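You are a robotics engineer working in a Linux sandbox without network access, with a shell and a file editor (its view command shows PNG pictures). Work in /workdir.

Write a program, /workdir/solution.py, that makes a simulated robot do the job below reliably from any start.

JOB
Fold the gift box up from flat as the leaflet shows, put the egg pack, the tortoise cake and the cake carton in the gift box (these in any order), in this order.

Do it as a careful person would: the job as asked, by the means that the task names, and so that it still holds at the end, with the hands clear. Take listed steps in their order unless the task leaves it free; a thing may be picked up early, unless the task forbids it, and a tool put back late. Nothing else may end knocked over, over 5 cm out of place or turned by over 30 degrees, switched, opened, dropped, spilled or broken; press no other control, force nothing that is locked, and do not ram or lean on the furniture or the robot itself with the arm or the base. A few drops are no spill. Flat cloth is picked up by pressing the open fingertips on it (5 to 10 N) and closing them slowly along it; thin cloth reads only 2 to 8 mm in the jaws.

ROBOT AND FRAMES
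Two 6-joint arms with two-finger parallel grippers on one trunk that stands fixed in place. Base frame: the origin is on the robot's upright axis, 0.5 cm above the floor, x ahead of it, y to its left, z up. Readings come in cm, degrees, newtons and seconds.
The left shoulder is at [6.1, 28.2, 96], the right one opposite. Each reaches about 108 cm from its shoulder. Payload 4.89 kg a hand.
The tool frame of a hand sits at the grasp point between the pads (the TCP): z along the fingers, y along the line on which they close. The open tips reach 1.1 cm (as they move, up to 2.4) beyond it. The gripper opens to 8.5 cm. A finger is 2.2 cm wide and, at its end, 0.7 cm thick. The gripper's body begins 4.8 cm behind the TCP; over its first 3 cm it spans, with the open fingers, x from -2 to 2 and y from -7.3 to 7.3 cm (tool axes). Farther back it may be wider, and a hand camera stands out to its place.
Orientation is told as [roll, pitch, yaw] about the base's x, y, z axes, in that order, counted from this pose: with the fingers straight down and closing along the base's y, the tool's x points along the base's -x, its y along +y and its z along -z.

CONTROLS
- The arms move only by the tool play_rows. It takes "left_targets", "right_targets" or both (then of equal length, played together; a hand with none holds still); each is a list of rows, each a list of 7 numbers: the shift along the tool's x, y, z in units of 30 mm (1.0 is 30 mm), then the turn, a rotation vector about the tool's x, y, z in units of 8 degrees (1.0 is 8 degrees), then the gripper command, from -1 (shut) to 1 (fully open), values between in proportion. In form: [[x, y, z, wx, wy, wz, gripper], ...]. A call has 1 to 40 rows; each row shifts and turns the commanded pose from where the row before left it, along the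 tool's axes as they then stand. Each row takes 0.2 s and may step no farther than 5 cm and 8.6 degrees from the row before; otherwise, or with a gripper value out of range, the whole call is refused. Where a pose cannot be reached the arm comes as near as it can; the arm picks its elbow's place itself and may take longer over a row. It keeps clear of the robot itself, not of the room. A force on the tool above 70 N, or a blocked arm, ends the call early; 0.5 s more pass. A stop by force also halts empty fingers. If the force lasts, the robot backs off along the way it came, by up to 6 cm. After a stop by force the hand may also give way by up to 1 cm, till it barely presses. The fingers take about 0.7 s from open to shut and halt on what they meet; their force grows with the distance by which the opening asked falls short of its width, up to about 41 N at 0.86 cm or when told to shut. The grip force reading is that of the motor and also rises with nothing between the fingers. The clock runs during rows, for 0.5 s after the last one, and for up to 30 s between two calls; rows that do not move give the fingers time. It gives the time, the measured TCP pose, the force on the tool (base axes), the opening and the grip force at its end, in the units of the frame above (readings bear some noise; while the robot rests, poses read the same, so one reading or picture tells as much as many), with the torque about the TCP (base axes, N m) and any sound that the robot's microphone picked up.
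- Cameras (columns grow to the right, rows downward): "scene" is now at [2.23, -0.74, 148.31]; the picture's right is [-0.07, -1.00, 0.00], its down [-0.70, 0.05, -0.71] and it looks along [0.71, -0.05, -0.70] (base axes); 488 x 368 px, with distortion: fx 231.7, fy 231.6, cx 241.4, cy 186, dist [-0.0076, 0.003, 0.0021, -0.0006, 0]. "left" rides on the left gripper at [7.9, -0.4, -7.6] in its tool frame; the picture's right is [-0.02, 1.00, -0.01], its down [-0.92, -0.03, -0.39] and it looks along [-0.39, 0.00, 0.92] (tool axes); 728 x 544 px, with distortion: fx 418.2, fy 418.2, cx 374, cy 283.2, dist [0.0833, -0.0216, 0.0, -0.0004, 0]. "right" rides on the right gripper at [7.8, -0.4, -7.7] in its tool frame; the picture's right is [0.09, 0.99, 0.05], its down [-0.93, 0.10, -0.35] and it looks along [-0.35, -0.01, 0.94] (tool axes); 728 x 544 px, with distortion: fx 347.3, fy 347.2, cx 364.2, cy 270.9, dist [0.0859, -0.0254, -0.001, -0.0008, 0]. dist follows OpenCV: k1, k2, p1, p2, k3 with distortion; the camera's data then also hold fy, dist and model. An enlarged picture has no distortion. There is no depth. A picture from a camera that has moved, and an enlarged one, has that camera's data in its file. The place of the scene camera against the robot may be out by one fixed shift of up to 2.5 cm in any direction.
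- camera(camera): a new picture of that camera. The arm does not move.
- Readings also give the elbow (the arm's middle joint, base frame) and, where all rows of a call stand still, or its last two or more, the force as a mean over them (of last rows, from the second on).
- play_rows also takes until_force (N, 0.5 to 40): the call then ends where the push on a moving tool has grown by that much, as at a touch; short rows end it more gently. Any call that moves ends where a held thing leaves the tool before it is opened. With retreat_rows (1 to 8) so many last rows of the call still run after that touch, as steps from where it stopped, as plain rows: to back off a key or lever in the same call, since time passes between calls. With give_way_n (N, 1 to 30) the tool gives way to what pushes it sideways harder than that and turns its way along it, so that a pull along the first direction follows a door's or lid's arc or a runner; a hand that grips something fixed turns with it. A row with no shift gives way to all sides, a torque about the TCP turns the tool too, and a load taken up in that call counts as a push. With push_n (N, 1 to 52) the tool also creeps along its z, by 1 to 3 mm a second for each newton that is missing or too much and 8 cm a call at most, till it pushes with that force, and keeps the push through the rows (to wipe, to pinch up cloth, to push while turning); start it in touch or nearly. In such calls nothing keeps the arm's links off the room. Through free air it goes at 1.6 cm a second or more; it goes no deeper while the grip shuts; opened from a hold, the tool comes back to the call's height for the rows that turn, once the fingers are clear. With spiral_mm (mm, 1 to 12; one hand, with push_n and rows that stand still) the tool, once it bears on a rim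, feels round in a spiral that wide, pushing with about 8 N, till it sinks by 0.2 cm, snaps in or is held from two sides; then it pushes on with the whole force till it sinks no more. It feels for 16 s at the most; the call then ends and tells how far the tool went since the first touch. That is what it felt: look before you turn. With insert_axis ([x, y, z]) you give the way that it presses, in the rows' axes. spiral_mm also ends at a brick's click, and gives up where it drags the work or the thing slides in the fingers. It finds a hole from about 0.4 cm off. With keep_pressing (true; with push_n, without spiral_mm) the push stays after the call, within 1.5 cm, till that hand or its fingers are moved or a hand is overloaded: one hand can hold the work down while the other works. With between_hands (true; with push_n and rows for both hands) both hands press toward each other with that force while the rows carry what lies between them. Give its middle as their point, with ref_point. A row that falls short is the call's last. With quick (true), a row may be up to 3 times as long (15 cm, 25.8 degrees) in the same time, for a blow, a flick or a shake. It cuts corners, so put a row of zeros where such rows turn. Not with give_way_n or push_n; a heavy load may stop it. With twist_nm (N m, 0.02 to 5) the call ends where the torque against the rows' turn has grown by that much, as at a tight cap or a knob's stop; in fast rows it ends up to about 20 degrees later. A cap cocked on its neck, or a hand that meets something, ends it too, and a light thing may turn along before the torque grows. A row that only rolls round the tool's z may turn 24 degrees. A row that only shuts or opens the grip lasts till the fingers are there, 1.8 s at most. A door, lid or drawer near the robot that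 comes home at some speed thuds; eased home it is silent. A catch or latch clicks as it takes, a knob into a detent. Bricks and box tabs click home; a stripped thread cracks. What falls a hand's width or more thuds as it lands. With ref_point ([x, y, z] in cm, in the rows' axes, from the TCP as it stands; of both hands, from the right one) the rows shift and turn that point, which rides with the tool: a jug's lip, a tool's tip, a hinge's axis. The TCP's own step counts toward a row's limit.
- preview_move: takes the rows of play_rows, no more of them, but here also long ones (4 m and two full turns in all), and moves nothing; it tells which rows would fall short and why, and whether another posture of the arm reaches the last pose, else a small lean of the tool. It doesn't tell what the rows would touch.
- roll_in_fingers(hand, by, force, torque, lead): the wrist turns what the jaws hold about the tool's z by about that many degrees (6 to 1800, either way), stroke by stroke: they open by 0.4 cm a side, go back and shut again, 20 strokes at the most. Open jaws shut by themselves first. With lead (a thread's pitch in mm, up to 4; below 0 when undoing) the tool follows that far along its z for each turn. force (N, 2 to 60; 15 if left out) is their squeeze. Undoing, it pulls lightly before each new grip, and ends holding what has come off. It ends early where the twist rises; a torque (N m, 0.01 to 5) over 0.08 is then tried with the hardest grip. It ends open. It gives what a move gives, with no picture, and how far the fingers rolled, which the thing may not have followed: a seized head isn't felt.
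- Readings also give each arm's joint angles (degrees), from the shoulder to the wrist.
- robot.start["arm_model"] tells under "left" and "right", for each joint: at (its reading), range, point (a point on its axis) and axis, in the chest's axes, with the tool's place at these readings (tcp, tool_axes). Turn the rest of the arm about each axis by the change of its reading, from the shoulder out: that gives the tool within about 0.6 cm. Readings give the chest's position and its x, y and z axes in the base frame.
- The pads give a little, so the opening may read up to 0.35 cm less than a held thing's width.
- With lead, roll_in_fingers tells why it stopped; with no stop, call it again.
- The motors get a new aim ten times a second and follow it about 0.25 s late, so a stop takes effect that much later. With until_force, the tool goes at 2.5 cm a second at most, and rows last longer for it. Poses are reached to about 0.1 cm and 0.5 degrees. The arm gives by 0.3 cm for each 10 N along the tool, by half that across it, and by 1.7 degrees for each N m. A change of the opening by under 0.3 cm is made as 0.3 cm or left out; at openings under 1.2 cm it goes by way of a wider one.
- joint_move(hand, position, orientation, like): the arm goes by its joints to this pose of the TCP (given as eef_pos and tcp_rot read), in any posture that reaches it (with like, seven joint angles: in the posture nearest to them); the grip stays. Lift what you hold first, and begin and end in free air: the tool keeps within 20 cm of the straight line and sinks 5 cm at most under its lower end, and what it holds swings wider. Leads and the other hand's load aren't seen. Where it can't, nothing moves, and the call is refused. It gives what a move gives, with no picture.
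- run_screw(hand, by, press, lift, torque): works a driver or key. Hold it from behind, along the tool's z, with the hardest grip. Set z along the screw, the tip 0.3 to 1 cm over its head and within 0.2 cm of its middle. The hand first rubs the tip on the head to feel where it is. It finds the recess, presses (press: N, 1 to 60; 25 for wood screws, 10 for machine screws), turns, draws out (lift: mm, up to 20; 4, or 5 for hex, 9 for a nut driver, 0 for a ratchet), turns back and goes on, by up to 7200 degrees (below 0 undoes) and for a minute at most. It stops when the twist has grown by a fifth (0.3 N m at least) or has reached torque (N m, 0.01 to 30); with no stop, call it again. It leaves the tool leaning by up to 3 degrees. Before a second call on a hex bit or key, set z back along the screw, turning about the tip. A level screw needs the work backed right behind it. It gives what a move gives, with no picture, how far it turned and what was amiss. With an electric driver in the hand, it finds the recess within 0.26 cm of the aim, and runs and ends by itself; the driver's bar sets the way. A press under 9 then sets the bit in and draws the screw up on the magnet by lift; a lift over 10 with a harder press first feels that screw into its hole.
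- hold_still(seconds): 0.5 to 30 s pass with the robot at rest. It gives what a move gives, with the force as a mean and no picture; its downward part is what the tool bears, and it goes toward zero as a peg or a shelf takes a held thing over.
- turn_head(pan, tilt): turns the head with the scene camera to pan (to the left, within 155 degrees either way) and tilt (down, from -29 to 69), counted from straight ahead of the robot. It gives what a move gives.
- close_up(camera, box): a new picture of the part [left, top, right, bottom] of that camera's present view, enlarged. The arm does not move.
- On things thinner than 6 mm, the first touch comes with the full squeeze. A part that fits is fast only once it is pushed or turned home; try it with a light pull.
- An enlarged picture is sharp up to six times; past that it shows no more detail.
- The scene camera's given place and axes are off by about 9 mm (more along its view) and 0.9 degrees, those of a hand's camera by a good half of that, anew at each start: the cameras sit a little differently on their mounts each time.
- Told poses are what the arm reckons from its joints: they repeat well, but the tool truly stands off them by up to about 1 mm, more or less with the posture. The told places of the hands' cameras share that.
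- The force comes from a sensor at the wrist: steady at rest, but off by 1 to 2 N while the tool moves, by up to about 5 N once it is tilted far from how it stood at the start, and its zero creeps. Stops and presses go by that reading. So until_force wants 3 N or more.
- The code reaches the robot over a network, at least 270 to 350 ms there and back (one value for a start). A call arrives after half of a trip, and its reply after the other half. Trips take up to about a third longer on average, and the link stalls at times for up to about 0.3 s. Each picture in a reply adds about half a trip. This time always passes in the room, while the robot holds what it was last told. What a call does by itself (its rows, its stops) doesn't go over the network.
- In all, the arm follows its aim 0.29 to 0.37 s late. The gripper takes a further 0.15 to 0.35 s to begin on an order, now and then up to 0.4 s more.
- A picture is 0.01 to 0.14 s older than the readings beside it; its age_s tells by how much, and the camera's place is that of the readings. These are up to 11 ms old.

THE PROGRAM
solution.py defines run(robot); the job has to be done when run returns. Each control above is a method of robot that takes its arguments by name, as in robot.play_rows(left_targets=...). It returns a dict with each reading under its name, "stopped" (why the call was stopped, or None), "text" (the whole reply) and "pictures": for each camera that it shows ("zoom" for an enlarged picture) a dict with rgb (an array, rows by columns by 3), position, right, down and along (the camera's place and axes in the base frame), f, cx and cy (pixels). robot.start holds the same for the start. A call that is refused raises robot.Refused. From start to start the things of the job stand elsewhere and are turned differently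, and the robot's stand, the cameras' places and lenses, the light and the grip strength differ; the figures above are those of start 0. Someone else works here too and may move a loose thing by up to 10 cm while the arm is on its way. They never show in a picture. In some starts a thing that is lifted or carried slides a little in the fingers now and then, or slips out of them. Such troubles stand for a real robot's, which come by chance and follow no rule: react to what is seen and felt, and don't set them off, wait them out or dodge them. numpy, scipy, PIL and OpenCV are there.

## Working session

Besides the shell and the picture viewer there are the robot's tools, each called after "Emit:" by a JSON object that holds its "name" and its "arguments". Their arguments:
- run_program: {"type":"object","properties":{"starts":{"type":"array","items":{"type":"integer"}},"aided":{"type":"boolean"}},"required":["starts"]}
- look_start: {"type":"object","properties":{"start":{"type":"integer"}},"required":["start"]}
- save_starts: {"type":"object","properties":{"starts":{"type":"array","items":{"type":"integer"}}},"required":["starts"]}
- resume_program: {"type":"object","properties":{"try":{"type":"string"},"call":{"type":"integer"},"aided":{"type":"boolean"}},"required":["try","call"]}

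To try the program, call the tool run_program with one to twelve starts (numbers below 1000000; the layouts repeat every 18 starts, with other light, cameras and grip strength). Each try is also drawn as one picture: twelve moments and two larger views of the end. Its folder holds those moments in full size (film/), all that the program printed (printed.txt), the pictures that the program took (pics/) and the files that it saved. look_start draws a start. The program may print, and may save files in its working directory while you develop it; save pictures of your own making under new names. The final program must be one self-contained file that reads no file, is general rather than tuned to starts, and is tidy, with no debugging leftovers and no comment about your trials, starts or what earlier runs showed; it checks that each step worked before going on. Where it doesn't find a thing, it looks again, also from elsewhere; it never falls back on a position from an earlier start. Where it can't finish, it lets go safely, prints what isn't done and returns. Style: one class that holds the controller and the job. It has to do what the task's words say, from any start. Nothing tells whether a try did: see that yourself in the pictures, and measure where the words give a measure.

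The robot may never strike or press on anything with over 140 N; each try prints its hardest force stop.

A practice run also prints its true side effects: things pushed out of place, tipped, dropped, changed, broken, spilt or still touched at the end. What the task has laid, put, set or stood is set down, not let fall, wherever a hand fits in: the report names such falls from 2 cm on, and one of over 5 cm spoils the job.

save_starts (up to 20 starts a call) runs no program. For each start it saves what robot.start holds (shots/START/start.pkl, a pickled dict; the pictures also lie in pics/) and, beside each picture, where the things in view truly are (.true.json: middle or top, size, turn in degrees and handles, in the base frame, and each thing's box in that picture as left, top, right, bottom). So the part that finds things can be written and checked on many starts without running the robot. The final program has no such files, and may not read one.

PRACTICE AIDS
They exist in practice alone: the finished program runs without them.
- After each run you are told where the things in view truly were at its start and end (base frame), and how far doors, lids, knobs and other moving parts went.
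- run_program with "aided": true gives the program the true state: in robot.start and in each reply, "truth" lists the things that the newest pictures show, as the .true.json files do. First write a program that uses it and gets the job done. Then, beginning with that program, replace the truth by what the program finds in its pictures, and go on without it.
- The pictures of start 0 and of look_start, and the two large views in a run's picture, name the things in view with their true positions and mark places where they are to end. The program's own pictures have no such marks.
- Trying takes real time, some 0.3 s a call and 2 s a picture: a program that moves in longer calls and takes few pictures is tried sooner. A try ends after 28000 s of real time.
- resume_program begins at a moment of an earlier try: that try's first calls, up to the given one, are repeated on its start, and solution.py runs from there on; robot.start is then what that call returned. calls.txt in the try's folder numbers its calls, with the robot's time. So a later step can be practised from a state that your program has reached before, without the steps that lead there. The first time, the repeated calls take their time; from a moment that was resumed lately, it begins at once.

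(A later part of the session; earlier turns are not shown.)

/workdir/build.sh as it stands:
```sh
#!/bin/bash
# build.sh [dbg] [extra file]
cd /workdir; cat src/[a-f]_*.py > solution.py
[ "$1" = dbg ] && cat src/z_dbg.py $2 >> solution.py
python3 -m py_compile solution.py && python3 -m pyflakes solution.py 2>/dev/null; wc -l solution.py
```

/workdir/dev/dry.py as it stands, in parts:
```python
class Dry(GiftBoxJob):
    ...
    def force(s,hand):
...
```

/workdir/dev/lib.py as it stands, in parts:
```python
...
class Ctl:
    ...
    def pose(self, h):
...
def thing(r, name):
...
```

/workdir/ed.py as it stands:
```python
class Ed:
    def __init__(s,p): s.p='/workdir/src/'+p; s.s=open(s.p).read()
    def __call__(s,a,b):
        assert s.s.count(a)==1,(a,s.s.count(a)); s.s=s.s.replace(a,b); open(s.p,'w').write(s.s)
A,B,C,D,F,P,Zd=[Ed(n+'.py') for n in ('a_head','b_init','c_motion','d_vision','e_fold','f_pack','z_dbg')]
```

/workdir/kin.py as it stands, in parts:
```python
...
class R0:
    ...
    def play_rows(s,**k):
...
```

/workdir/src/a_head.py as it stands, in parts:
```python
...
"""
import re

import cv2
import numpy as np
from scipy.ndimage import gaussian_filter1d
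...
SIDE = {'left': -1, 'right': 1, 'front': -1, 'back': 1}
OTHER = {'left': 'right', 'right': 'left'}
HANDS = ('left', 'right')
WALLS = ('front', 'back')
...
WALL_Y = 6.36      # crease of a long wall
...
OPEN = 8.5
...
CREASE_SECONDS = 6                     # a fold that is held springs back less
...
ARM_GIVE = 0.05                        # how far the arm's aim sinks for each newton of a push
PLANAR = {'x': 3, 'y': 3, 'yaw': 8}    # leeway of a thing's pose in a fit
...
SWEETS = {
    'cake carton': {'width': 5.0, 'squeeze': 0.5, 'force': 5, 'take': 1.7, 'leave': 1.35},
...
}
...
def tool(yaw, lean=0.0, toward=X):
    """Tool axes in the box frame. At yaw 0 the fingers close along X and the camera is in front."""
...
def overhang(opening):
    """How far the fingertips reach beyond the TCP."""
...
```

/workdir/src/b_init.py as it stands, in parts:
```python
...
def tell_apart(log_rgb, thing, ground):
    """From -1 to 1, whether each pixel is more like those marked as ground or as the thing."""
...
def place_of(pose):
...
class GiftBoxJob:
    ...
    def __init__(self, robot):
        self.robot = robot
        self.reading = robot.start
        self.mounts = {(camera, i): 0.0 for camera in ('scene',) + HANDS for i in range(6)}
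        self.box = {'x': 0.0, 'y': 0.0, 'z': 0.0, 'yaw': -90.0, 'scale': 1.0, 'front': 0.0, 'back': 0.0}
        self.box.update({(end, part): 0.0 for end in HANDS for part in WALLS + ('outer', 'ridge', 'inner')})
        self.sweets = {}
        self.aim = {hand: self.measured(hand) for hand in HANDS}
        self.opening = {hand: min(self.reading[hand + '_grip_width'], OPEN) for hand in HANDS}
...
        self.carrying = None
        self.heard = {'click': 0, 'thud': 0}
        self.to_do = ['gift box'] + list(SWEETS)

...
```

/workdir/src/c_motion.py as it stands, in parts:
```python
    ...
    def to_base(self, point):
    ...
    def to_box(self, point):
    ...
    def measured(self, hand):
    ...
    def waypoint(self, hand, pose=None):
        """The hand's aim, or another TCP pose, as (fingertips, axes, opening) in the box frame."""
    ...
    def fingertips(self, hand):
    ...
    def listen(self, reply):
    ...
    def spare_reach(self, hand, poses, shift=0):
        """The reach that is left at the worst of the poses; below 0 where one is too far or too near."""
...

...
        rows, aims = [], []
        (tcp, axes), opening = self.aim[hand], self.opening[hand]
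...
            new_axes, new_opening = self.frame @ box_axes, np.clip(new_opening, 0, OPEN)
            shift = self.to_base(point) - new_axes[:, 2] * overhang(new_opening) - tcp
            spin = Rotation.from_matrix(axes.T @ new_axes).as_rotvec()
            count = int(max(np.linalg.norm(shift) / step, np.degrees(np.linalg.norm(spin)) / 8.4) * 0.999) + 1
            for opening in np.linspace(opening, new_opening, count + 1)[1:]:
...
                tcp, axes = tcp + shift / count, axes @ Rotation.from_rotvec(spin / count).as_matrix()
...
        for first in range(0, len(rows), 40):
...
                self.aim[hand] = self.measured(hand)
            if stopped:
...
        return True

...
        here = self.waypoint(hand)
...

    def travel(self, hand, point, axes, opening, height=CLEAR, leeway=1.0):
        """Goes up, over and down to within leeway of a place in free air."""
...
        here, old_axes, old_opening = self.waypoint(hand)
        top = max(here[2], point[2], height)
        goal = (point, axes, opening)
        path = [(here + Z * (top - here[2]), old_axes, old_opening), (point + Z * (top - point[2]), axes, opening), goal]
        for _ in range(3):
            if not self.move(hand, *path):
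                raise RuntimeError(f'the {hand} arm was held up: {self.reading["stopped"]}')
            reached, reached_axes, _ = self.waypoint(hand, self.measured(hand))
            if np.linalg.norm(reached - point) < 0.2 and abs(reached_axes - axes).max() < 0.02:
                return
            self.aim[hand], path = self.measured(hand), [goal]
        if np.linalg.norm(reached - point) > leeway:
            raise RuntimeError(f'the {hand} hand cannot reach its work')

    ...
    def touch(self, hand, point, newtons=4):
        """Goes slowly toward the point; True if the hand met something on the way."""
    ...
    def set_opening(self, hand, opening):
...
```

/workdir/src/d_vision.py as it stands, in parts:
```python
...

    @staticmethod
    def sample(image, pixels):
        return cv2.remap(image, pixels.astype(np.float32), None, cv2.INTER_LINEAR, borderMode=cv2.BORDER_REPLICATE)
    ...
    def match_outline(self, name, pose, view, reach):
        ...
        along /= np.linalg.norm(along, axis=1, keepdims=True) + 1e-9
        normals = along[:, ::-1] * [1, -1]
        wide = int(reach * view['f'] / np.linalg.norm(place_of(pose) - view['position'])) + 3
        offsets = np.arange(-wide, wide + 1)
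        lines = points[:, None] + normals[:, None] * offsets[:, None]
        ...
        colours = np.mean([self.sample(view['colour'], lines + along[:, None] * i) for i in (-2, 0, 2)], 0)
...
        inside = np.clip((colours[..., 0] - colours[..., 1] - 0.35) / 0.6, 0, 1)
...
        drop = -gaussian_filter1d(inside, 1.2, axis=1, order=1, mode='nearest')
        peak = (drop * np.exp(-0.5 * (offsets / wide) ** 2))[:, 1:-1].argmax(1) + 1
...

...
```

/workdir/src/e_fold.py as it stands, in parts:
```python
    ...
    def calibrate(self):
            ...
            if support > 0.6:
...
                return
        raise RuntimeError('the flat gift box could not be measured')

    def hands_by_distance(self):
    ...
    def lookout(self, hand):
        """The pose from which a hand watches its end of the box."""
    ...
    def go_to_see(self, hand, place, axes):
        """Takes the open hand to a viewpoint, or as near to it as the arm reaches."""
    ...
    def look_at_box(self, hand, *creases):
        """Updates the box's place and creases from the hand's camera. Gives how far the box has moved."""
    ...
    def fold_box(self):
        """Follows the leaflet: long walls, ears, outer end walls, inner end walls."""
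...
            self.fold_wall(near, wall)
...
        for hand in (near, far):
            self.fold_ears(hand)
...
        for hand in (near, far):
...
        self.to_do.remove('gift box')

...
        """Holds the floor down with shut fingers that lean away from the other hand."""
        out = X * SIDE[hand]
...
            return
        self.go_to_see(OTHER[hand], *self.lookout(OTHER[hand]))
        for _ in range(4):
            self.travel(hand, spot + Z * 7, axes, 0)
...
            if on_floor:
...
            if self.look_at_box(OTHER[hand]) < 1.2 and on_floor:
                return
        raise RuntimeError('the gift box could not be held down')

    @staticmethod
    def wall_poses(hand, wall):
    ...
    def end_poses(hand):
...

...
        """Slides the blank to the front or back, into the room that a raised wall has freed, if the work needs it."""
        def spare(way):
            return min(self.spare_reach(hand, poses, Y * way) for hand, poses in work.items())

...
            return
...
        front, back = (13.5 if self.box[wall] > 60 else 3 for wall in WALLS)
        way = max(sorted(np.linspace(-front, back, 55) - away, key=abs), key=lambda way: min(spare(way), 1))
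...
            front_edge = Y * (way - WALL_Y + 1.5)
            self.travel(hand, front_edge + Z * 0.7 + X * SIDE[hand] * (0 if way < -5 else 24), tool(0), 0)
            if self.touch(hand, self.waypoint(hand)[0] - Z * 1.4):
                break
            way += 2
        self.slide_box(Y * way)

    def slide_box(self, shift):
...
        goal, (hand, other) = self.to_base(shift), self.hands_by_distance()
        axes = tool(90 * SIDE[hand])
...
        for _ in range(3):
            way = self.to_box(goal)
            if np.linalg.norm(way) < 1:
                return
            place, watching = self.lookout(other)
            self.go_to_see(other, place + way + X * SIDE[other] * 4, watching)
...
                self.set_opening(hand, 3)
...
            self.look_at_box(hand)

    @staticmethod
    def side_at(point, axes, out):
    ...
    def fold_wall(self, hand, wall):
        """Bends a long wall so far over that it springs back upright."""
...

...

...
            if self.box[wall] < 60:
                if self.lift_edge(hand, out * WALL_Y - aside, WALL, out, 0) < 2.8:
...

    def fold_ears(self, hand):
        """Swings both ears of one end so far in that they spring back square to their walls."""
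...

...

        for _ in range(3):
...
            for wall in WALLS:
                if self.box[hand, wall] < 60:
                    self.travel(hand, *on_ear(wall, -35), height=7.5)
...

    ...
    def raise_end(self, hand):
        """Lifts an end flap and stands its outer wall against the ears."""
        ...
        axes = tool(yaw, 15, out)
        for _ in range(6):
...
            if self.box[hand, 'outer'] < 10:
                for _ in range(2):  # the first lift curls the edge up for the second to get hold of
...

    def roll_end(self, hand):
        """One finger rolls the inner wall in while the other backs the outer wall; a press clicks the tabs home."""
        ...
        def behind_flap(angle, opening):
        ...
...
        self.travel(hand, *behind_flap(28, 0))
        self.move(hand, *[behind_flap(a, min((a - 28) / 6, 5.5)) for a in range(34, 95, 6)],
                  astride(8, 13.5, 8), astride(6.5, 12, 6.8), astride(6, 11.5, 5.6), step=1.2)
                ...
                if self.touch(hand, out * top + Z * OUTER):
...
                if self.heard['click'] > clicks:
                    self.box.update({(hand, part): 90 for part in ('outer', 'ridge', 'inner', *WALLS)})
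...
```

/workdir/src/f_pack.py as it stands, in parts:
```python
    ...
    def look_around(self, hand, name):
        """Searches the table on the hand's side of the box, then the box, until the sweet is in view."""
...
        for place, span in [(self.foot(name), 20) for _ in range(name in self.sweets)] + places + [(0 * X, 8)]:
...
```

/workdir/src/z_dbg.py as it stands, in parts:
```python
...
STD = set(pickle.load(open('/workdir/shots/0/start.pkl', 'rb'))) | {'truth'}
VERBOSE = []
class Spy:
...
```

```bash
cd /workdir && python3 - <<'E'
from ed import *
A("import cv2\n","import re\n\nimport cv2\n")
A("SLIDE_CREEP = 1.16                     # a fingertip goes this much farther than the card under it\n","")
A("ARM_GIVE =","FIRM, LIGHT = 33, 15                   # newtons with which the box is held down\nARM_GIVE =")
A("'egg pack': {'width': 5.1,","'egg pack': {'width': 5.05,")
A("'tortoise cake': {'width': 5.1,","'tortoise cake': {'width': 5.2,")
B("        self.carrying = None\n        self.heard","        self.home = None\n        self.pressing = None\n        self.carrying = None\n        self.heard")
i=C.s.index("    def move(self"); k=C.s.index("    def travel(")
C(C.s[i:k],'''    def move(self, hand, *waypoints, step=4.5, restarts=3, **options):
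        """Goes straight through (fingertips, axes, opening) waypoints. False if the hand was stopped."""
        rows, aims = [], []
        (tcp, axes), opening = self.aim[hand], self.opening[hand]
        for index, (point, box_axes, new_opening) in enumerate(waypoints):
            new_axes, new_opening = self.frame @ box_axes, np.clip(new_opening, 0, OPEN)
            shift = self.to_base(point) - new_axes[:, 2] * overhang(new_opening) - tcp
            spin = Rotation.from_matrix(axes.T @ new_axes).as_rotvec()
            count = int(max(np.linalg.norm(shift) / step, np.degrees(np.linalg.norm(spin)) / 8.4) * 0.999) + 1
            for opening in np.linspace(opening, new_opening, count + 1)[1:]:
                rows.append([*shift @ axes / count / 3, *np.degrees(spin) / count / 8, 2 * opening / OPEN - 1])
                tcp, axes = tcp + shift / count, axes @ Rotation.from_rotvec(spin / count).as_matrix()
                aims.append(((tcp, axes), opening, index))
        for first in range(0, len(rows), 40):
            targets = np.array(rows[first:first + 40]).tolist()
            self.reading = self.listen(self.robot.play_rows(**{hand + '_targets': targets}, **options))
            stopped = self.reading['stopped'] or ''
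            played = min([len(targets), *map(int, re.findall(r'in row (\\d+)', stopped))])
            self.aim[hand], self.opening[hand], index = aims[first + played - 1]
            if stopped or 'out of reach' in self.reading['text']:
                self.aim[hand] = self.measured(hand)
            if stopped:
                other_hand = f'({OTHER[hand]} hand)' in stopped
                if other_hand and self.pressing and self.pressing[0] != hand and restarts:
                    self.press(*self.pressing)
                harmless = other_hand or 'left the tool' in stopped and not self.carrying
                return harmless and restarts > 0 and self.move(
                    hand, *waypoints[index:], step=step, restarts=restarts - 1, **options)
        return True

    def press(self, hand, newtons):
        """Presses straight down from a touch, and keeps on until the hand moves."""
        here = self.waypoint(hand)
        self.move(hand, *[here] * 5, restarts=0, push_n=newtons, keep_pressing=True, insert_axis=(-Z @ here[1]).tolist())
        tcp, axes = self.measured(hand)
        self.aim[hand], self.pressing = (tcp - Z * ARM_GIVE * self.force(hand)[2], axes), (hand, newtons)

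''')
C('''        here, old_axes, old_opening = self.waypoint(hand)
        top =''','''        if self.pressing and self.pressing[0] == hand:
            self.pressing = None
        here, old_axes, old_opening = self.waypoint(hand)
        top =''')
i=D.s.index("        if name == 'gift box':\n            inside"); k=D.s.index("        drop = -gauss")
D(D.s[i:k],'''        thing, ground = np.outer(outer, offsets < -wide / 3), np.outer(outer, offsets > wide / 3)
        inside = np.clip((colours[..., 0] - colours[..., 1] - 0.35) / 0.6, 0, 1)
        if name in SWEETS and inside[thing].sum() - inside[ground].sum() < 0.45 * thing.sum():
            inside = tell_apart(colours, thing, ground) / 2
''')
i=F.s.index("        home, near = place_of"); k=F.s.index("    @staticmethod\n    def wall_poses")
F(F.s[i:k],'''        near, far = self.hands_by_distance()
        for wall in sorted(WALLS, key=lambda wall: -min(self.spare_reach(near, self.wall_poses(near, wall)), 0)):
            self.bring_within_reach({near: self.wall_poses(near, wall)})
            self.fold_wall(near, wall)
        self.bring_within_reach({hand: self.end_poses(hand) for hand in HANDS})
        for hand in (near, far):
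            self.fold_ears(hand)
        for hand in (far, near):
            self.raise_end(hand)
        for hand in (near, far):
            self.roll_end(hand)
        self.to_do.remove('gift box')

    def pin(self, hand, newtons, spot=None, lean=22):
        """Holds the floor down with shut fingers that lean away from the other hand."""
        out = X * SIDE[hand]
        axes = tool(90 * SIDE[hand], lean, out)
        if spot is None:
            spot = out * (3.8 if self.box[hand, 'ridge'] else 4.5)
        if f'{hand}_still pressing with' in self.reading and np.linalg.norm(self.fingertips(hand) - spot) < 1.2:
            if self.pressing != (hand, newtons):
                self.press(hand, newtons)
            return
        self.go_to_see(OTHER[hand], *self.lookout(OTHER[hand]))
        for _ in range(4):
            self.travel(hand, spot + Z * 7, axes, 0)
            on_floor = (self.move(hand, (spot + Z * 1.2, axes, 0), until_force=8)
                        and self.touch(hand, spot - Z * 0.5) and self.fingertips(hand)[2] < 1.2)
            if on_floor:
                self.press(hand, newtons)
            if self.look_at_box(OTHER[hand]) < 1.2 and on_floor:
                return
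        raise RuntimeError('the gift box could not be held down')

''')
i=F.s.index("    def bring_within_reach"); k=F.s.index("    @staticmethod\n    def side_at")
F(F.s[i:k],'''    def bring_within_reach(self, work):
        """Slides the blank to the front or back, into the room that a raised wall has freed, if the work needs it."""
        def spare(way):
            return min(self.spare_reach(hand, poses, Y * way) for hand, poses in work.items())

        if spare(0) > 0 or max(self.box[wall] for wall in WALLS) < 60:
            return
        hand, away = self.hands_by_distance()[0], -self.to_box(self.home)[1]
        front, back = (13.5 if self.box[wall] > 60 else 3 for wall in WALLS)
        way = max(sorted(np.linspace(-front, back, 55) - away, key=abs), key=lambda way: min(spare(way), 1))
        while away + way < -7 and way < -1:  # feel whether the table goes on that far
            front_edge = Y * (way - WALL_Y + 1.5)
            self.travel(hand, front_edge + Z * 0.7 + X * SIDE[hand] * (0 if way < -5 else 24), tool(0), 0)
            if self.touch(hand, self.waypoint(hand)[0] - Z * 1.4):
                break
            way += 2
        self.slide_box(Y * way)

    def slide_box(self, shift):
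        """Draws the box over the table by a raised long wall."""
        goal, (hand, other) = self.to_base(shift), self.hands_by_distance()
        axes = tool(90 * SIDE[hand])
        grip = max((Y * SIDE[wall] * WALL_Y + Z for wall in WALLS if self.box[wall] > 60),
                   key=lambda point: self.spare_reach(hand, [(point, axes), (point + shift, axes)]))
        for _ in range(3):
            way = self.to_box(goal)
            if np.linalg.norm(way) < 1:
                return
            place, watching = self.lookout(other)
            self.go_to_see(other, place + way + X * SIDE[other] * 4, watching)
            self.travel(hand, grip + Z * 5.5, axes, 4)
            if self.move(hand, (grip, axes, 4), until_force=6):
                self.set_opening(hand, 0)
                self.move(hand, (grip + way, axes, 0), step=1)
                self.set_opening(hand, 3)
                self.box.update(zip('xy', self.to_base(self.fingertips(hand) - grip)))
            self.look_at_box(hand)

''')
F('''        self.pin(OTHER[hand], -aside - out * 2.3, 32)
        for _ in range(8):
''','''        for _ in range(10):
            self.pin(OTHER[hand], FIRM, -aside - out * 2.3, 32)
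''')
F('''        for _ in range(3):
            for wall in WALLS:
''','''        for _ in range(3):
            self.pin(OTHER[hand], LIGHT)
            for wall in WALLS:
''')
F('''        for _ in range(6):
            if self.box[hand, 'outer'] < 10:''','''        for _ in range(6):
            self.pin(OTHER[hand], FIRM)
            if self.box[hand, 'outer'] < 10:''')
F('''        self.travel(hand, *behind_flap(28, 0))
''','''        self.pin(OTHER[hand], LIGHT)
        self.travel(hand, *behind_flap(28, 0))
''')
F("self.move(hand, *[self.waypoint(hand)] * 5, push_n=15)\n","self.press(hand, LIGHT)\n")
F('''                self.box, self.mounts = pose, {key: pose[key] for key in self.mounts}
''','''                self.box, self.home, self.mounts = pose, place_of(pose), {key: pose[key] for key in self.mounts}
''')
P("places = [(np.array([SIDE[hand] * x, y, 0]), 20) for x, y in ((34, -4), (34, 8), (20, 0), (38, -14), (50, 2))]",
"""places = [(self.to_box(self.home) + [SIDE[hand] * x, y, 0], 20)
                  for x, y in ((34, -3), (34, 9), (20, 0), (34, -14), (50, 2))]""")
Zd("VERBOSE = ['roll_end', 'move_held']","VERBOSE = []")
E
./build.sh dbg; cat kin.py dev/dry.py
```

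```text
998 solution.py
# offline dry run: reach and clearance of the planned motion
import sys,glob,pickle,numpy as np
from summ2 import things
exec(''.join(open(f).read() for f in sorted(glob.glob('src/[a-f]_*.py'))))
def body(hand,tcp,R,g):
    base=np.array([6,-42*SIDE[hand],96.]); z=R[:,2]; W=tcp-24.2*z; w=W-base
    rho=np.sqrt(max(w[:2]@w[:2]-13.3**2,1)); a=np.arctan2(w[1],w[0])-SIDE[hand]*np.arctan2(13.3,rho)
    u=np.array([np.cos(a),np.sin(a),0]); n=np.cross(Z,u)*SIDE[hand]
    k=np.array([-z[2],z@u]); k/=np.linalg.norm(k); A=u*k[0]+Z*k[1]
    W1=W-10*A; F=W1-13.3*n; d=F-base; L=np.linalg.norm(d)
    el=np.arctan2(d[2],d@u)+np.arccos(np.clip((42.5**2+L*L-39.2**2)/(2*42.5*L),-1,1)); E=base+42.5*(u*np.cos(el)+Z*np.sin(el))
    y=R[:,1]; x=R[:,0]; hl=4.3+g/8.5
    caps=[('upper',base+13.7*n,E+13.7*n,5.5),('fore',E,F,4.3),('w1',F-5.5*n,W1,4),('w2',W1-4*A,W,4),('w3',W-4*z,W+13*z,4),('knuck',tcp-6.3*z-hl*y,tcp-6.3*z+hl*y,2),
      ('cam',tcp-9*z+7.5*x,tcp-9*z-3.7*x,2)]+[('fing',tcp+s*(g/2+.3)*y+1.2*z,tcp+s*(g/2+.3)*y-4*z,1.1) for s in (-1,1)]
    P=[];r=[];nm=[]
    for c,p,q,rad in caps:
        m=int(np.linalg.norm(q-p)/1.5)+2; P.append(np.linspace(p,q,m)); r+=[rad]*m; nm+=[c]*m
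    return np.vstack(P),np.array(r),nm,L
class R0:
    Refused=ZeroDivisionError
    def __init__(s,n): s.start=pickle.load(open(f'shots/{n}/start.pkl','rb')); s.worst={}
    def hold_still(s,**k): return s.job.reading
    def play_rows(s,**k):
        j=s.job; hand='left' if 'left_targets' in k else 'right'; p,R=j.aim[hand]
        f=sys._getframe(2); st=[]
        while f.f_code.co_name!='run': st.append(f.f_code.co_name); f=f.f_back
        tag='/'.join(x for x in st[::-1] if x not in('fold_box','pack_sweets','<genexpr>'))+':'+hand[0]
        Po,ro,no,_=body(OTHER[hand],*j.aim[OTHER[hand]],j.opening[OTHER[hand]]); stopped=None
        for row in k[hand+'_targets']:
            p=p+R@np.array(row[:3])*3; R=R@Rotation.from_rotvec(np.radians(row[3:6])*8).as_matrix(); g=(row[6]+1)*4.25
            P,r,nm,L=body(hand,p,R,g)
            D=np.linalg.norm(P[:,None]-Po[None],axis=-1)-r[:,None]-ro[None]; i,m=np.unravel_index(D.argmin(),D.shape)
            Q=(P-s.o)@j.frame; leaf=np.where((Q[:,2]<26.5+r)&(abs(Q[:,0])<26+r),20.5-0.17*abs(Q[:,0])+0.39*np.minimum(Q[:,2],26.5)-Q[:,1]-r*1.07,99)
            for key,v,t in (('arms',D.min(),f'{tag} {nm[i]}-{no[m]}'),('far',81.5-L,tag),('near',L-15.5,tag),('leaf',leaf.min(),f'{tag} {nm[leaf.argmin()]}')):
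                if v<s.worst.get((key,tag),(99,))[0]: s.worst[key,tag]=(v,t)
            if 'until_force' in k and (p+R[:,2]*2.41)[2]<j.box['z']+0.1: stopped='x'; break
        return {**j.reading,'stopped':stopped,'text':'',hand+'_eef_pos':p,hand+'_tcp_rot':Rotation.from_matrix(R@FINGERS_DOWN).as_euler('xyz',degrees=True),hand+'_grip_width':max(g,.7),hand+'_grasp_force':10}
exec(open('dev/dry.py').read())
for n in map(int,sys.argv[1:]) if sys.argv[1:] else range(18):
    r=R0(n); j=r.job=Dry(r); j.th=things(n); b=j.th['gift box']
    r.o=np.array([*b['centre'][:2],b['foot_top_z'][0]]); j.run()
    print(n,'moved',np.round((place_of(j.box)-r.o)@j.frame,0)[:2],'; '.join(f'{k[0]} {v:.1f} {t}' for k,(v,t) in sorted(r.worst.items(),key=lambda kv:kv[1][0]) if v<{'arms':1.0,'leaf':0}.get(k[0],0.3))[:520])
class Dry(GiftBoxJob):
    def picture(s,c,*a): return {'camera':c}
    def true(s,name,pose):
        t=s.th[name]; return {**pose,**s.mounts,'x':t['centre'][0],'y':t['centre'][1],'z':t['foot_top_z'][0],'yaw':t['yaw']}
    def search(s,name,pose,*a,**k): return s.true(name,pose),2
    def fit(s,name,pose,*a,**k): return {**pose,**s.mounts},1
    def read_crease(s,view,crease,angles):
        if crease[1] in WALLS: s.box[crease]=85
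    def lift_edge(s,*a): s.k=0; super().lift_edge(*a); return 9
    def force(s,hand):
        s.k=getattr(s,'k',0)+1; p=s.fingertips(hand)*[1,1,0]; return p/np.linalg.norm(p)*s.k*2.5
```

```bash
cd /workdir && ls && wc -l src/*.py && cat build.sh && cat src/a_head.py src/b_init.py
```

```text
__pycache__
build.sh
col.py
col2.py
dev
ed.py
grid.py
kin.py
lg.sh
mk.sh
ov.py
pics
runs
shots
solution.py
src
start0
summ.py
summ2.py
t1.py
t2.py
t3.py
tv.py
  119 src/a_head.py
   66 src/b_init.py
  118 src/c_motion.py
  149 src/d_vision.py
  323 src/e_fold.py
  161 src/f_pack.py
   62 src/z_dbg.py
  998 total
#!/bin/bash
# build.sh [dbg] [extra file]
cd /workdir; cat src/[a-f]_*.py > solution.py
[ "$1" = dbg ] && cat src/z_dbg.py $2 >> solution.py
python3 -m py_compile solution.py && python3 -m pyflakes solution.py 2>/dev/null; wc -l solution.py
"""Folds the gift box up from its flat blank and packs the three sweets into it.

Lengths are in cm and angles in degrees. The box frame has its origin on the table under the
middle of the box, X to the right along its long walls, Y away from the robot and Z up.
"""
import re

import cv2
import numpy as np
from scipy.ndimage import gaussian_filter1d
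from scipy.optimize import least_squares
from scipy.spatial.transform import Rotation

X, Y, Z = np.eye(3)
FINGERS_DOWN = np.diag([-1.0, 1.0, -1.0])
SIDE = {'left': -1, 'right': 1, 'front': -1, 'back': 1}
OTHER = {'left': 'right', 'right': 'left'}
HANDS = ('left', 'right')
WALLS = ('front', 'back')

CARD = 0.18        # thickness of the blank
WALL_Y = 6.36      # crease of a long wall
WALL = 5.17        # height of a long wall
EAR_X = 9.35       # crease of an ear
END_X = 9.59       # crease of an outer end wall
OUTER, RIDGE, INNER = 5.2, 0.46, 5.1   # the three strips of an end flap
FLAP = OUTER + RIDGE + INNER
ROOM_X = 9.04      # inner face of a finished end wall
TRAY_FLOOR = 0.45

OPEN = 8.5
FINGER = 1.1       # half the width of a finger
CLEAR = 12         # height at which the fingertips pass over everything
CARRY = 7.3        # height at which a sweet passes over the walls and the other sweets
WRIST_TO_TIPS, WRIST_ASIDE, WRIST_LINK = 26.6, 13.3, 10.0
ARM_SPAN = (17, 80.5)                  # usable distance from shoulder to wrist

CREASE_SECONDS = 6                     # a fold that is held springs back less
FIRM, LIGHT = 33, 15                   # newtons with which the box is held down
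ARM_GIVE = 0.05                        # how far the arm's aim sinks for each newton of a push
PLANAR = {'x': 3, 'y': 3, 'yaw': 8}    # leeway of a thing's pose in a fit

# Nominal width, how far the jaws first close past it, the least grip force, and the heights of
# the fingertips over the table when they take the sweet and when they leave it in the box.
SWEETS = {
    'cake carton': {'width': 5.0, 'squeeze': 0.5, 'force': 5, 'take': 1.7, 'leave': 1.35},
    'egg pack': {'width': 5.05, 'squeeze': 0.5, 'force': 5, 'take': 1.6, 'leave': 1.25},
    'tortoise cake': {'width': 5.2, 'squeeze': 0.6, 'force': 0.8, 'take': 0.25, 'leave': 0.35},
}


def turn(axis, degrees):
    return Rotation.from_rotvec(axis * np.radians(degrees)).as_matrix()


def ray(first, second, degrees):
    """The direction that lies so many degrees from first toward second."""
    return first * np.cos(np.radians(degrees)) + second * np.sin(np.radians(degrees))


def tool(yaw, lean=0.0, toward=X):
    """Tool axes in the box frame. At yaw 0 the fingers close along X and the camera is in front."""
    return turn(np.cross(Z, toward), lean) @ turn(Z, yaw + 90) @ FINGERS_DOWN


def overhang(opening):
    """How far the fingertips reach beyond the TCP."""
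    return np.sqrt(5.715 ** 2 - (opening / 2 - 0.55) ** 2) - 3.28


def box_shape(pose, eye):
    """The panels of the box at the crease angles in pose, each by its face that is toward the eye."""
    def panel(origin, u, v, outline):
        normal = u[[1, 2, 0]] * v[[2, 0, 1]] - u[[2, 0, 1]] * v[[1, 2, 0]]
        face = origin + normal * np.sign((eye - origin) @ normal) * CARD / 2
        return face + np.array(outline) @ np.array([u, v])

    def strip(length, near, far):
        return [(-near, 0), (near, 0), (far, length), (-far, length)]

    middle = Z * CARD / 2
    ear = [(0, 0.2), (5.5, 0.25), (5.95, 0.7), (5.95, 3.55), (3.5, 4.82), (0, 5.08)]
    parts = [panel(middle - Y * WALL_Y, X, Y, strip(2 * WALL_Y, END_X, END_X))]
    for wall in WALLS:
        out = Y * SIDE[wall]
        crease, up, inward = middle + out * WALL_Y, ray(out, Z, pose[wall]), ray(out, Z, pose[wall] + 90)
        parts.append(panel(crease, X, up, strip(WALL, EAR_X, EAR_X)))
        for end in HANDS:
            along = X * SIDE[end]
            parts.append(panel(crease + along * EAR_X, ray(along, inward, pose[end, wall]), up, ear))
    for end in HANDS:
        crease, angle = middle + X * SIDE[end] * END_X, 0
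        for name, length, near, far in (('outer', OUTER, 6.47, 6.47), ('ridge', RIDGE, 6.1, 6.1),
                                        ('inner', INNER, 6.1, 5.85)):
            angle += pose[end, name]
            up = ray(X * SIDE[end], Z, angle)
            parts.append(panel(crease, Y, up, strip(length, near, far)))
            crease = crease + up * length
    return parts


def turned_body(x, profile):
    """Points on an upright body of revolution, given as (radius, height) pairs."""
    around = np.radians(np.arange(0, 360, 15))
    return np.array([(x + r * np.cos(a), r * np.sin(a), z) for r, z in profile for a in around])


EGG = [(2.13 * np.cos(a), 3.0 + 2.5 * np.sin(a)) for a in np.radians(np.arange(-15, 90, 14))]
EGGS = [turned_body(-2.3, EGG), turned_body(2.3, EGG)]
CAKE = [turned_body(0, [(2.5, 0.3), (2.6, 0.9), (2.45, 1.6), (2.1, 2.2), (1.6, 2.55)])]
CARTON_LID = [np.array([(x, y, 3.75) for x in (-3.75, 3.75) for y in (-2.5, 2.5)])]

# For each thing: the convex parts that the cameras look for, and their colour.
LOOKS = {
    'gift box': (box_shape, 'red'),
    'cake carton': (lambda pose, eye: CARTON_LID, 'yellow'),
    'egg pack': (lambda pose, eye: EGGS, 'red'),
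    'tortoise cake': (lambda pose, eye: CAKE, 'red'),
}


def outline_directions(image, weak):
    """Edge strength and direction as a doubled-angle vector, saturating above a weak contrast."""
    image = np.atleast_3d(cv2.GaussianBlur(image, (0, 0), 0.8))
    gy, gx = np.gradient(image, axis=(0, 1))
    total = (gx * gx + gy * gy).sum(-1) + weak ** 2
    return np.dstack([(gx * gx - gy * gy).sum(-1) / total, (2 * gx * gy).sum(-1) / total])


def likeness(log_rgb, colour):
    """From 0 to 1, how well each pixel suits the colour."""
    redness = log_rgb[..., 0] - log_rgb[..., 1]
    if colour == 'red':
        return np.clip((redness - 0.52) / 0.26, 0, 1)
    return np.clip((log_rgb[..., 1] - log_rgb[..., 2]) / 0.6 - 4 * np.maximum(redness - 0.45, 0), 0, 1)


def tell_apart(log_rgb, thing, ground):
    """From -1 to 1, whether each pixel is more like those marked as ground or as the thing."""
    features = np.dstack([log_rgb, np.ones(thing.shape)])
    samples = [features[marked] / np.sqrt(marked.sum() + 1) for marked in (thing, ground)]
    weights = np.linalg.lstsq(np.vstack(samples), np.r_[samples[0][:, 3], -samples[1][:, 3]], rcond=None)[0]
    return np.clip(2 * features @ weights, -1, 1)


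def place_of(pose):
    return np.array([pose['x'], pose['y'], pose['z']])


class GiftBoxJob:
    """The controller and the job. A step that cannot be done raises RuntimeError."""

    def __init__(self, robot):
        self.robot = robot
        self.reading = robot.start
        self.mounts = {(camera, i): 0.0 for camera in ('scene',) + HANDS for i in range(6)}
        self.box = {'x': 0.0, 'y': 0.0, 'z': 0.0, 'yaw': -90.0, 'scale': 1.0, 'front': 0.0, 'back': 0.0}
        self.box.update({(end, part): 0.0 for end in HANDS for part in WALLS + ('outer', 'ridge', 'inner')})
        self.sweets = {}
        self.aim = {hand: self.measured(hand) for hand in HANDS}
        self.opening = {hand: min(self.reading[hand + '_grip_width'], OPEN) for hand in HANDS}
        self.home = None
        self.pressing = None
        self.carrying = None
        self.heard = {'click': 0, 'thud': 0}
        self.to_do = ['gift box'] + list(SWEETS)

    def run(self):
        try:
            self.find_blank()
            self.calibrate()
            self.fold_box()
            self.pack_sweets()
        except (RuntimeError, self.robot.Refused) as trouble:
            print(f'Stopped: {trouble}')
        self.let_go()
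        for name in self.to_do:
            print('Not done:', 'folding the gift box' if name == 'gift box' else f'putting the {name} in the box')

    def let_go(self):
        """Puts back whatever is still held and takes both hands clear."""
        if self.carrying:
            self.put_back(*self.carrying)
        for hand in HANDS:
            self.rise(hand, 24)
```

```bash
cd /workdir && cat src/c_motion.py
```

```text
    # ------------------------------------------------------------------ moving

    @property
    def frame(self):
        return turn(Z, self.box['yaw'])

    def to_base(self, point):
        return place_of(self.box) + self.frame @ point

    def to_box(self, point):
        return (point - place_of(self.box)) @ self.frame

    def measured(self, hand):
        turned = Rotation.from_euler('xyz', self.reading[hand + '_tcp_rot'], degrees=True)
        return np.array(self.reading[hand + '_eef_pos'], float), turned.as_matrix() @ FINGERS_DOWN

    def waypoint(self, hand, pose=None):
        """The hand's aim, or another TCP pose, as (fingertips, axes, opening) in the box frame."""
        tcp, axes = pose or self.aim[hand]
        opening = self.opening[hand]
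        return self.to_box(tcp + axes[:, 2] * overhang(opening)), self.frame.T @ axes, opening

    def fingertips(self, hand):
        return self.waypoint(hand, self.measured(hand))[0]

    def force(self, hand):
        return np.array(self.reading[hand + '_contact_force']) @ self.frame

    def listen(self, reply):
        for sound in self.heard:
            self.heard[sound] += str(reply.get('heard')).count(sound)
        return reply

    def spare_reach(self, hand, poses, shift=0):
        """The reach that is left at the worst of the poses; below 0 where one is too far or too near."""
        base = np.add(self.reading['chest position'], [6, -42 * SIDE[hand], 0])
        spare = []
        for point, axes in poses:
            fingers = self.frame @ axes[:, 2]
            wrist = self.to_base(point + shift) - fingers * WRIST_TO_TIPS - base
            out = np.sqrt(max(wrist[:2] @ wrist[:2] - WRIST_ASIDE ** 2, 0))
            bearing = np.arctan2(wrist[1], wrist[0]) - SIDE[hand] * np.arctan2(WRIST_ASIDE, out)
            link = np.array([-fingers[2], fingers @ ray(X, Y, np.degrees(bearing))])
            span = np.linalg.norm([out, wrist[2]] - WRIST_LINK * link / np.linalg.norm(link))
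            spare += [ARM_SPAN[1] - span, span - ARM_SPAN[0]]
        return min(spare)

    def move(self, hand, *waypoints, step=4.5, restarts=3, **options):
        """Goes straight through (fingertips, axes, opening) waypoints. False if the hand was stopped."""
        rows, aims = [], []
        (tcp, axes), opening = self.aim[hand], self.opening[hand]
        for index, (point, box_axes, new_opening) in enumerate(waypoints):
            new_axes, new_opening = self.frame @ box_axes, np.clip(new_opening, 0, OPEN)
            shift = self.to_base(point) - new_axes[:, 2] * overhang(new_opening) - tcp
            spin = Rotation.from_matrix(axes.T @ new_axes).as_rotvec()
            count = int(max(np.linalg.norm(shift) / step, np.degrees(np.linalg.norm(spin)) / 8.4) * 0.999) + 1
            for opening in np.linspace(opening, new_opening, count + 1)[1:]:
                rows.append([*shift @ axes / count / 3, *np.degrees(spin) / count / 8, 2 * opening / OPEN - 1])
                tcp, axes = tcp + shift / count, axes @ Rotation.from_rotvec(spin / count).as_matrix()
                aims.append(((tcp, axes), opening, index))
        for first in range(0, len(rows), 40):
            targets = np.array(rows[first:first + 40]).tolist()
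            self.reading = self.listen(self.robot.play_rows(**{hand + '_targets': targets}, **options))
            stopped = self.reading['stopped'] or ''
            played = min([len(targets), *map(int, re.findall(r'in row (\d+)', stopped))])
            self.aim[hand], self.opening[hand], index = aims[first + played - 1]
            if stopped or 'out of reach' in self.reading['text']:
                self.aim[hand] = self.measured(hand)
            if stopped:
                other_hand = f'({OTHER[hand]} hand)' in stopped
                if other_hand and self.pressing and self.pressing[0] != hand and restarts:
                    self.press(*self.pressing)
                harmless = other_hand or 'left the tool' in stopped and not self.carrying
                return harmless and restarts > 0 and self.move(
                    hand, *waypoints[index:], step=step, restarts=restarts - 1, **options)
        return True

    def press(self, hand, newtons):
        """Presses straight down from a touch, and keeps on until the hand moves."""
        here = self.waypoint(hand)
        self.move(hand, *[here] * 5, restarts=0, push_n=newtons, keep_pressing=True, insert_axis=(-Z @ here[1]).tolist())
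        tcp, axes = self.measured(hand)
        self.aim[hand], self.pressing = (tcp - Z * ARM_GIVE * self.force(hand)[2], axes), (hand, newtons)

    def travel(self, hand, point, axes, opening, height=CLEAR, leeway=1.0):
        """Goes up, over and down to within leeway of a place in free air."""
        if self.pressing and self.pressing[0] == hand:
            self.pressing = None
        here, old_axes, old_opening = self.waypoint(hand)
        top = max(here[2], point[2], height)
        goal = (point, axes, opening)
        path = [(here + Z * (top - here[2]), old_axes, old_opening), (point + Z * (top - point[2]), axes, opening), goal]
        for _ in range(3):
            if not self.move(hand, *path):
                raise RuntimeError(f'the {hand} arm was held up: {self.reading["stopped"]}')
            reached, reached_axes, _ = self.waypoint(hand, self.measured(hand))
            if np.linalg.norm(reached - point) < 0.2 and abs(reached_axes - axes).max() < 0.02:
                return
            self.aim[hand], path = self.measured(hand), [goal]
        if np.linalg.norm(reached - point) > leeway:
            raise RuntimeError(f'the {hand} hand cannot reach its work')

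    def rise(self, hand, height):
        point, axes, opening = self.waypoint(hand)
        self.move(hand, (point + Z * max(height - point[2], 0), axes, opening), step=2.5)

    def touch(self, hand, point, newtons=4):
        """Goes slowly toward the point; True if the hand met something on the way."""
        _, axes, opening = self.waypoint(hand)
        return not self.move(hand, (point, axes, opening), step=0.3, until_force=newtons)

    def set_opening(self, hand, opening):
        point, axes, _ = self.waypoint(hand)
        self.move(hand, *[(point, axes, opening)] * 4)

    def wait(self, seconds):
        self.reading = self.listen(self.robot.hold_still(seconds=seconds))
```

```bash
cd /workdir && cat src/d_vision.py
```

```text
    # ------------------------------------------------------------------ seeing

    def picture(self, camera):
        shot = self.listen(self.robot.camera(camera=camera))['pictures'][camera]
        smooth = cv2.GaussianBlur(np.asarray(shot['rgb'], np.float32), (0, 0), 0.8)
        return dict(shot, camera=camera, colour=np.log(smooth + 8), position=np.array(shot['position']),
                    axes=np.array([shot['right'], shot['down'], shot['along']]))

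    def project(self, view, points, mounts=None):
        """Pixels of base-frame points, allowing for how the camera sits on its mount."""
        error = [(mounts or self.mounts)[view['camera'], i] for i in range(6)]
        local = (points - view['position']) @ view['axes'].T - error[:3]
        local = local @ Rotation.from_rotvec(np.radians(error[3:])).as_matrix()
        depth = np.maximum(local[..., 2], 0.5)
        x, y = local[..., 0] / depth, local[..., 1] / depth
        k1, k2, p1, p2, k3 = view['dist'] if view.get('dist') is not None else [0] * 5
        r2 = np.minimum(x * x + y * y, 3)
        radial = 1 + r2 * (k1 + r2 * (k2 + r2 * k3)) + 2 * (p1 * y + p2 * x)
        return np.stack([view['cx'] + view['f'] * (x * radial + p2 * r2),
                         view['cy'] + (view.get('fy') or view['f']) * (y * radial + p1 * r2)], -1)

    @staticmethod
    def sample(image, pixels):
        return cv2.remap(image, pixels.astype(np.float32), None, cv2.INTER_LINEAR, borderMode=cv2.BORDER_REPLICATE)

    @staticmethod
    def in_view(view, pixels, margin=0):
        size = np.array(view['colour'].shape[1::-1])
        return ((pixels > margin) & (pixels < size - 1 - margin)).all(-1)

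    @staticmethod
    def parts(name, pose, eye):
        """The convex parts of a thing at a pose, in the base frame."""
        frame, place = turn(Z, pose['yaw']), place_of(pose)
        size = np.array([pose['scale'], pose['scale'], 1])
        return [part * size @ frame.T + place for part in LOOKS[name][0](pose, (eye - place) @ frame)]

    @staticmethod
    def draw(outlines, size):
        mask = np.zeros(size, np.float32)
        for outline in outlines:
            corners = np.round(np.clip(outline, -4000, 4000) * 8).astype(np.int32)
            cv2.fillConvexPoly(mask, cv2.convexHull(corners), 1, shift=3)
        return mask

    def silhouette(self, name, pose, view):
        outlines = [self.project(view, part) for part in self.parts(name, pose, view['position'])]
        return self.draw(outlines, view['colour'].shape[:2])

    def search(self, name, pose, view, span, heights=None, yaws=range(-180, 0, 5), avoid=()):
        """The pose within span of the given one at which the thing's plan best matches the picture."""
        per_cm, scales = (2, [1.0]) if name == 'gift box' else (6, [0.93, 1.0, 1.07])
        at_origin = {**pose, 'x': 0, 'y': 0, 'z': 0, 'scale': max(scales)}
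        points = np.vstack(self.parts(name, at_origin, Z * 100))
        half = int((np.linalg.norm(points[:, :2], axis=1).max() * per_cm) + 6)
        templates = {}
        for scale in scales:
            for yaw in yaws:
                parts = self.parts(name, {**at_origin, 'yaw': yaw, 'scale': scale}, Z * 100)
                mask = self.draw([part[:, :2] * per_cm + half for part in parts], (2 * half + 1,) * 2)
                edges = outline_directions(mask, 0.3)
                ring = cv2.dilate(mask, np.ones((9, 9))) - mask
                templates[yaw, scale] = np.dstack([edges / np.linalg.norm(edges, axis=-1).sum(),
                                                   mask / mask.sum() - 0.7 * ring / ring.sum()])
        steps = np.arange(-span * per_cm - half, span * per_cm + half + 1) / per_cm
        grid = np.dstack(np.meshgrid(pose['x'] + steps, pose['y'] + steps))
        places = grid[half:-half, half:-half]
        best, found = -np.inf, pose
        for z in heights or [pose['z']]:
            pixels = self.project(view, np.dstack([grid, np.full(grid.shape[:2], z + points[:, 2].mean())]))
            plan = self.sample(view['colour'], pixels)
            features = np.dstack([outline_directions(plan, 0.06), likeness(plan, LOOKS[name][1])])
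            features *= self.in_view(view, pixels)[..., None]
            for (yaw, scale), template in templates.items():
                scores = cv2.matchTemplate(features, template, cv2.TM_CCORR)
                for place, radius in avoid:
                    scores[np.linalg.norm(places - place[:2], axis=-1) < radius] = -1
                if scores.max() > best:
                    x, y = places.reshape(-1, 2)[scores.argmax()]
                    best, found = scores.max(), {**pose, 'x': x, 'y': y, 'z': z, 'yaw': yaw, 'scale': scale}
        return found, best

    def match_outline(self, name, pose, view, reach):
        """For points along the expected outline, the edges that the picture shows within reach of them."""
        parts = self.parts(name, pose, view['position'])
        pixels = self.project(view, np.vstack(parts))
        spots, first = [], 0
        for part in parts:
            corners = pixels[first:first + len(part)].astype(np.float32)
            hull = cv2.convexHull(corners, returnPoints=False).ravel() + first
            for a, b in zip(hull, np.roll(hull, -1)):
                count = min(int(np.linalg.norm(pixels[b] - pixels[a]) / 7 + 0.7), 100)
                spots += [(a, b, (i + 0.5) / count) for i in range(count)]
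            first += len(part)
        a, b, share = np.reshape(spots or [(0, 1, 0.5)], (-1, 3)).T
        a, b, share = a.astype(int), b.astype(int), share[:, None]
        along = pixels[b] - pixels[a]
        points = pixels[a] + along * share
        along /= np.linalg.norm(along, axis=1, keepdims=True) + 1e-9
        normals = along[:, ::-1] * [1, -1]
        wide = int(reach * view['f'] / np.linalg.norm(place_of(pose) - view['position'])) + 3
        offsets = np.arange(-wide, wide + 1)
        lines = points[:, None] + normals[:, None] * offsets[:, None]
        beside = points[:, None] + normals[:, None] * np.array([[2.5], [6], [10]])
        outer = (self.sample(self.silhouette(name, pose, view), beside).max(1) < 0.1) & self.in_view(view, points, 4)
        colours = np.mean([self.sample(view['colour'], lines + along[:, None] * i) for i in (-2, 0, 2)], 0)
        thing, ground = np.outer(outer, offsets < -wide / 3), np.outer(outer, offsets > wide / 3)
        inside = np.clip((colours[..., 0] - colours[..., 1] - 0.35) / 0.6, 0, 1)
        if name in SWEETS and inside[thing].sum() - inside[ground].sum() < 0.45 * thing.sum():
            inside = tell_apart(colours, thing, ground) / 2
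        drop = -gaussian_filter1d(inside, 1.2, axis=1, order=1, mode='nearest')
        peak = (drop * np.exp(-0.5 * (offsets / wide) ** 2))[:, 1:-1].argmax(1) + 1
        before, top, after = (drop[np.arange(len(drop)), peak + i] for i in (-1, 0, 1))
        shift = offsets[peak] + np.clip((after - before) / np.maximum(4 * top - 2 * before - 2 * after, 1e-6), -1, 1)
        seen = outer & (top > 0.05)
        return {'a': a[seen], 'b': b[seen], 'share': share[seen], 'normals': normals[seen],
                'edges': (points + normals * shift[:, None])[seen], 'expected': outer.sum()}

    def fit(self, name, pose, views, free, reaches):
        """Fits the outline of a thing to the pictures. free maps what may change to its leeway.

        Gives the pose, which includes the camera mounts, and the share of the outline that the
        worst of the pictures bears out.
        """
        start = {**pose, **self.mounts}
        change = np.zeros(len(free))

        def changed(by):
            return {**start, **{key: start[key] + leeway * step for (key, leeway), step in zip(free.items(), by)}}

        def misses(by):
            state, result = changed(by), []
            for view, match in zip(views, matches):
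                corners = np.vstack(self.parts(name, state, view['position']))
                points = corners[match['a']] * (1 - match['share']) + corners[match['b']] * match['share']
                result.append(((self.project(view, points, state) - match['edges']) * match['normals']).sum(1))
            return result

        for reach in reaches:
            known, self.mounts = self.mounts, changed(change)
            matches = [self.match_outline(name, changed(change), view, reach) for view in views]
            self.mounts = known
            for _ in range(2):
                weights = 0.4 / np.hypot(1, np.concatenate(misses(change)) / (0.5 + 3 * reach))
                change = least_squares(lambda by: np.r_[np.concatenate(misses(by)) * weights, by],
                                       change, method='lm', xtol=1e-3, ftol=1e-3).x
        support = [(abs(miss) < 2).sum() / max(match['expected'], 12) for miss, match in zip(misses(change), matches)]
        return changed(change), min(support)
```

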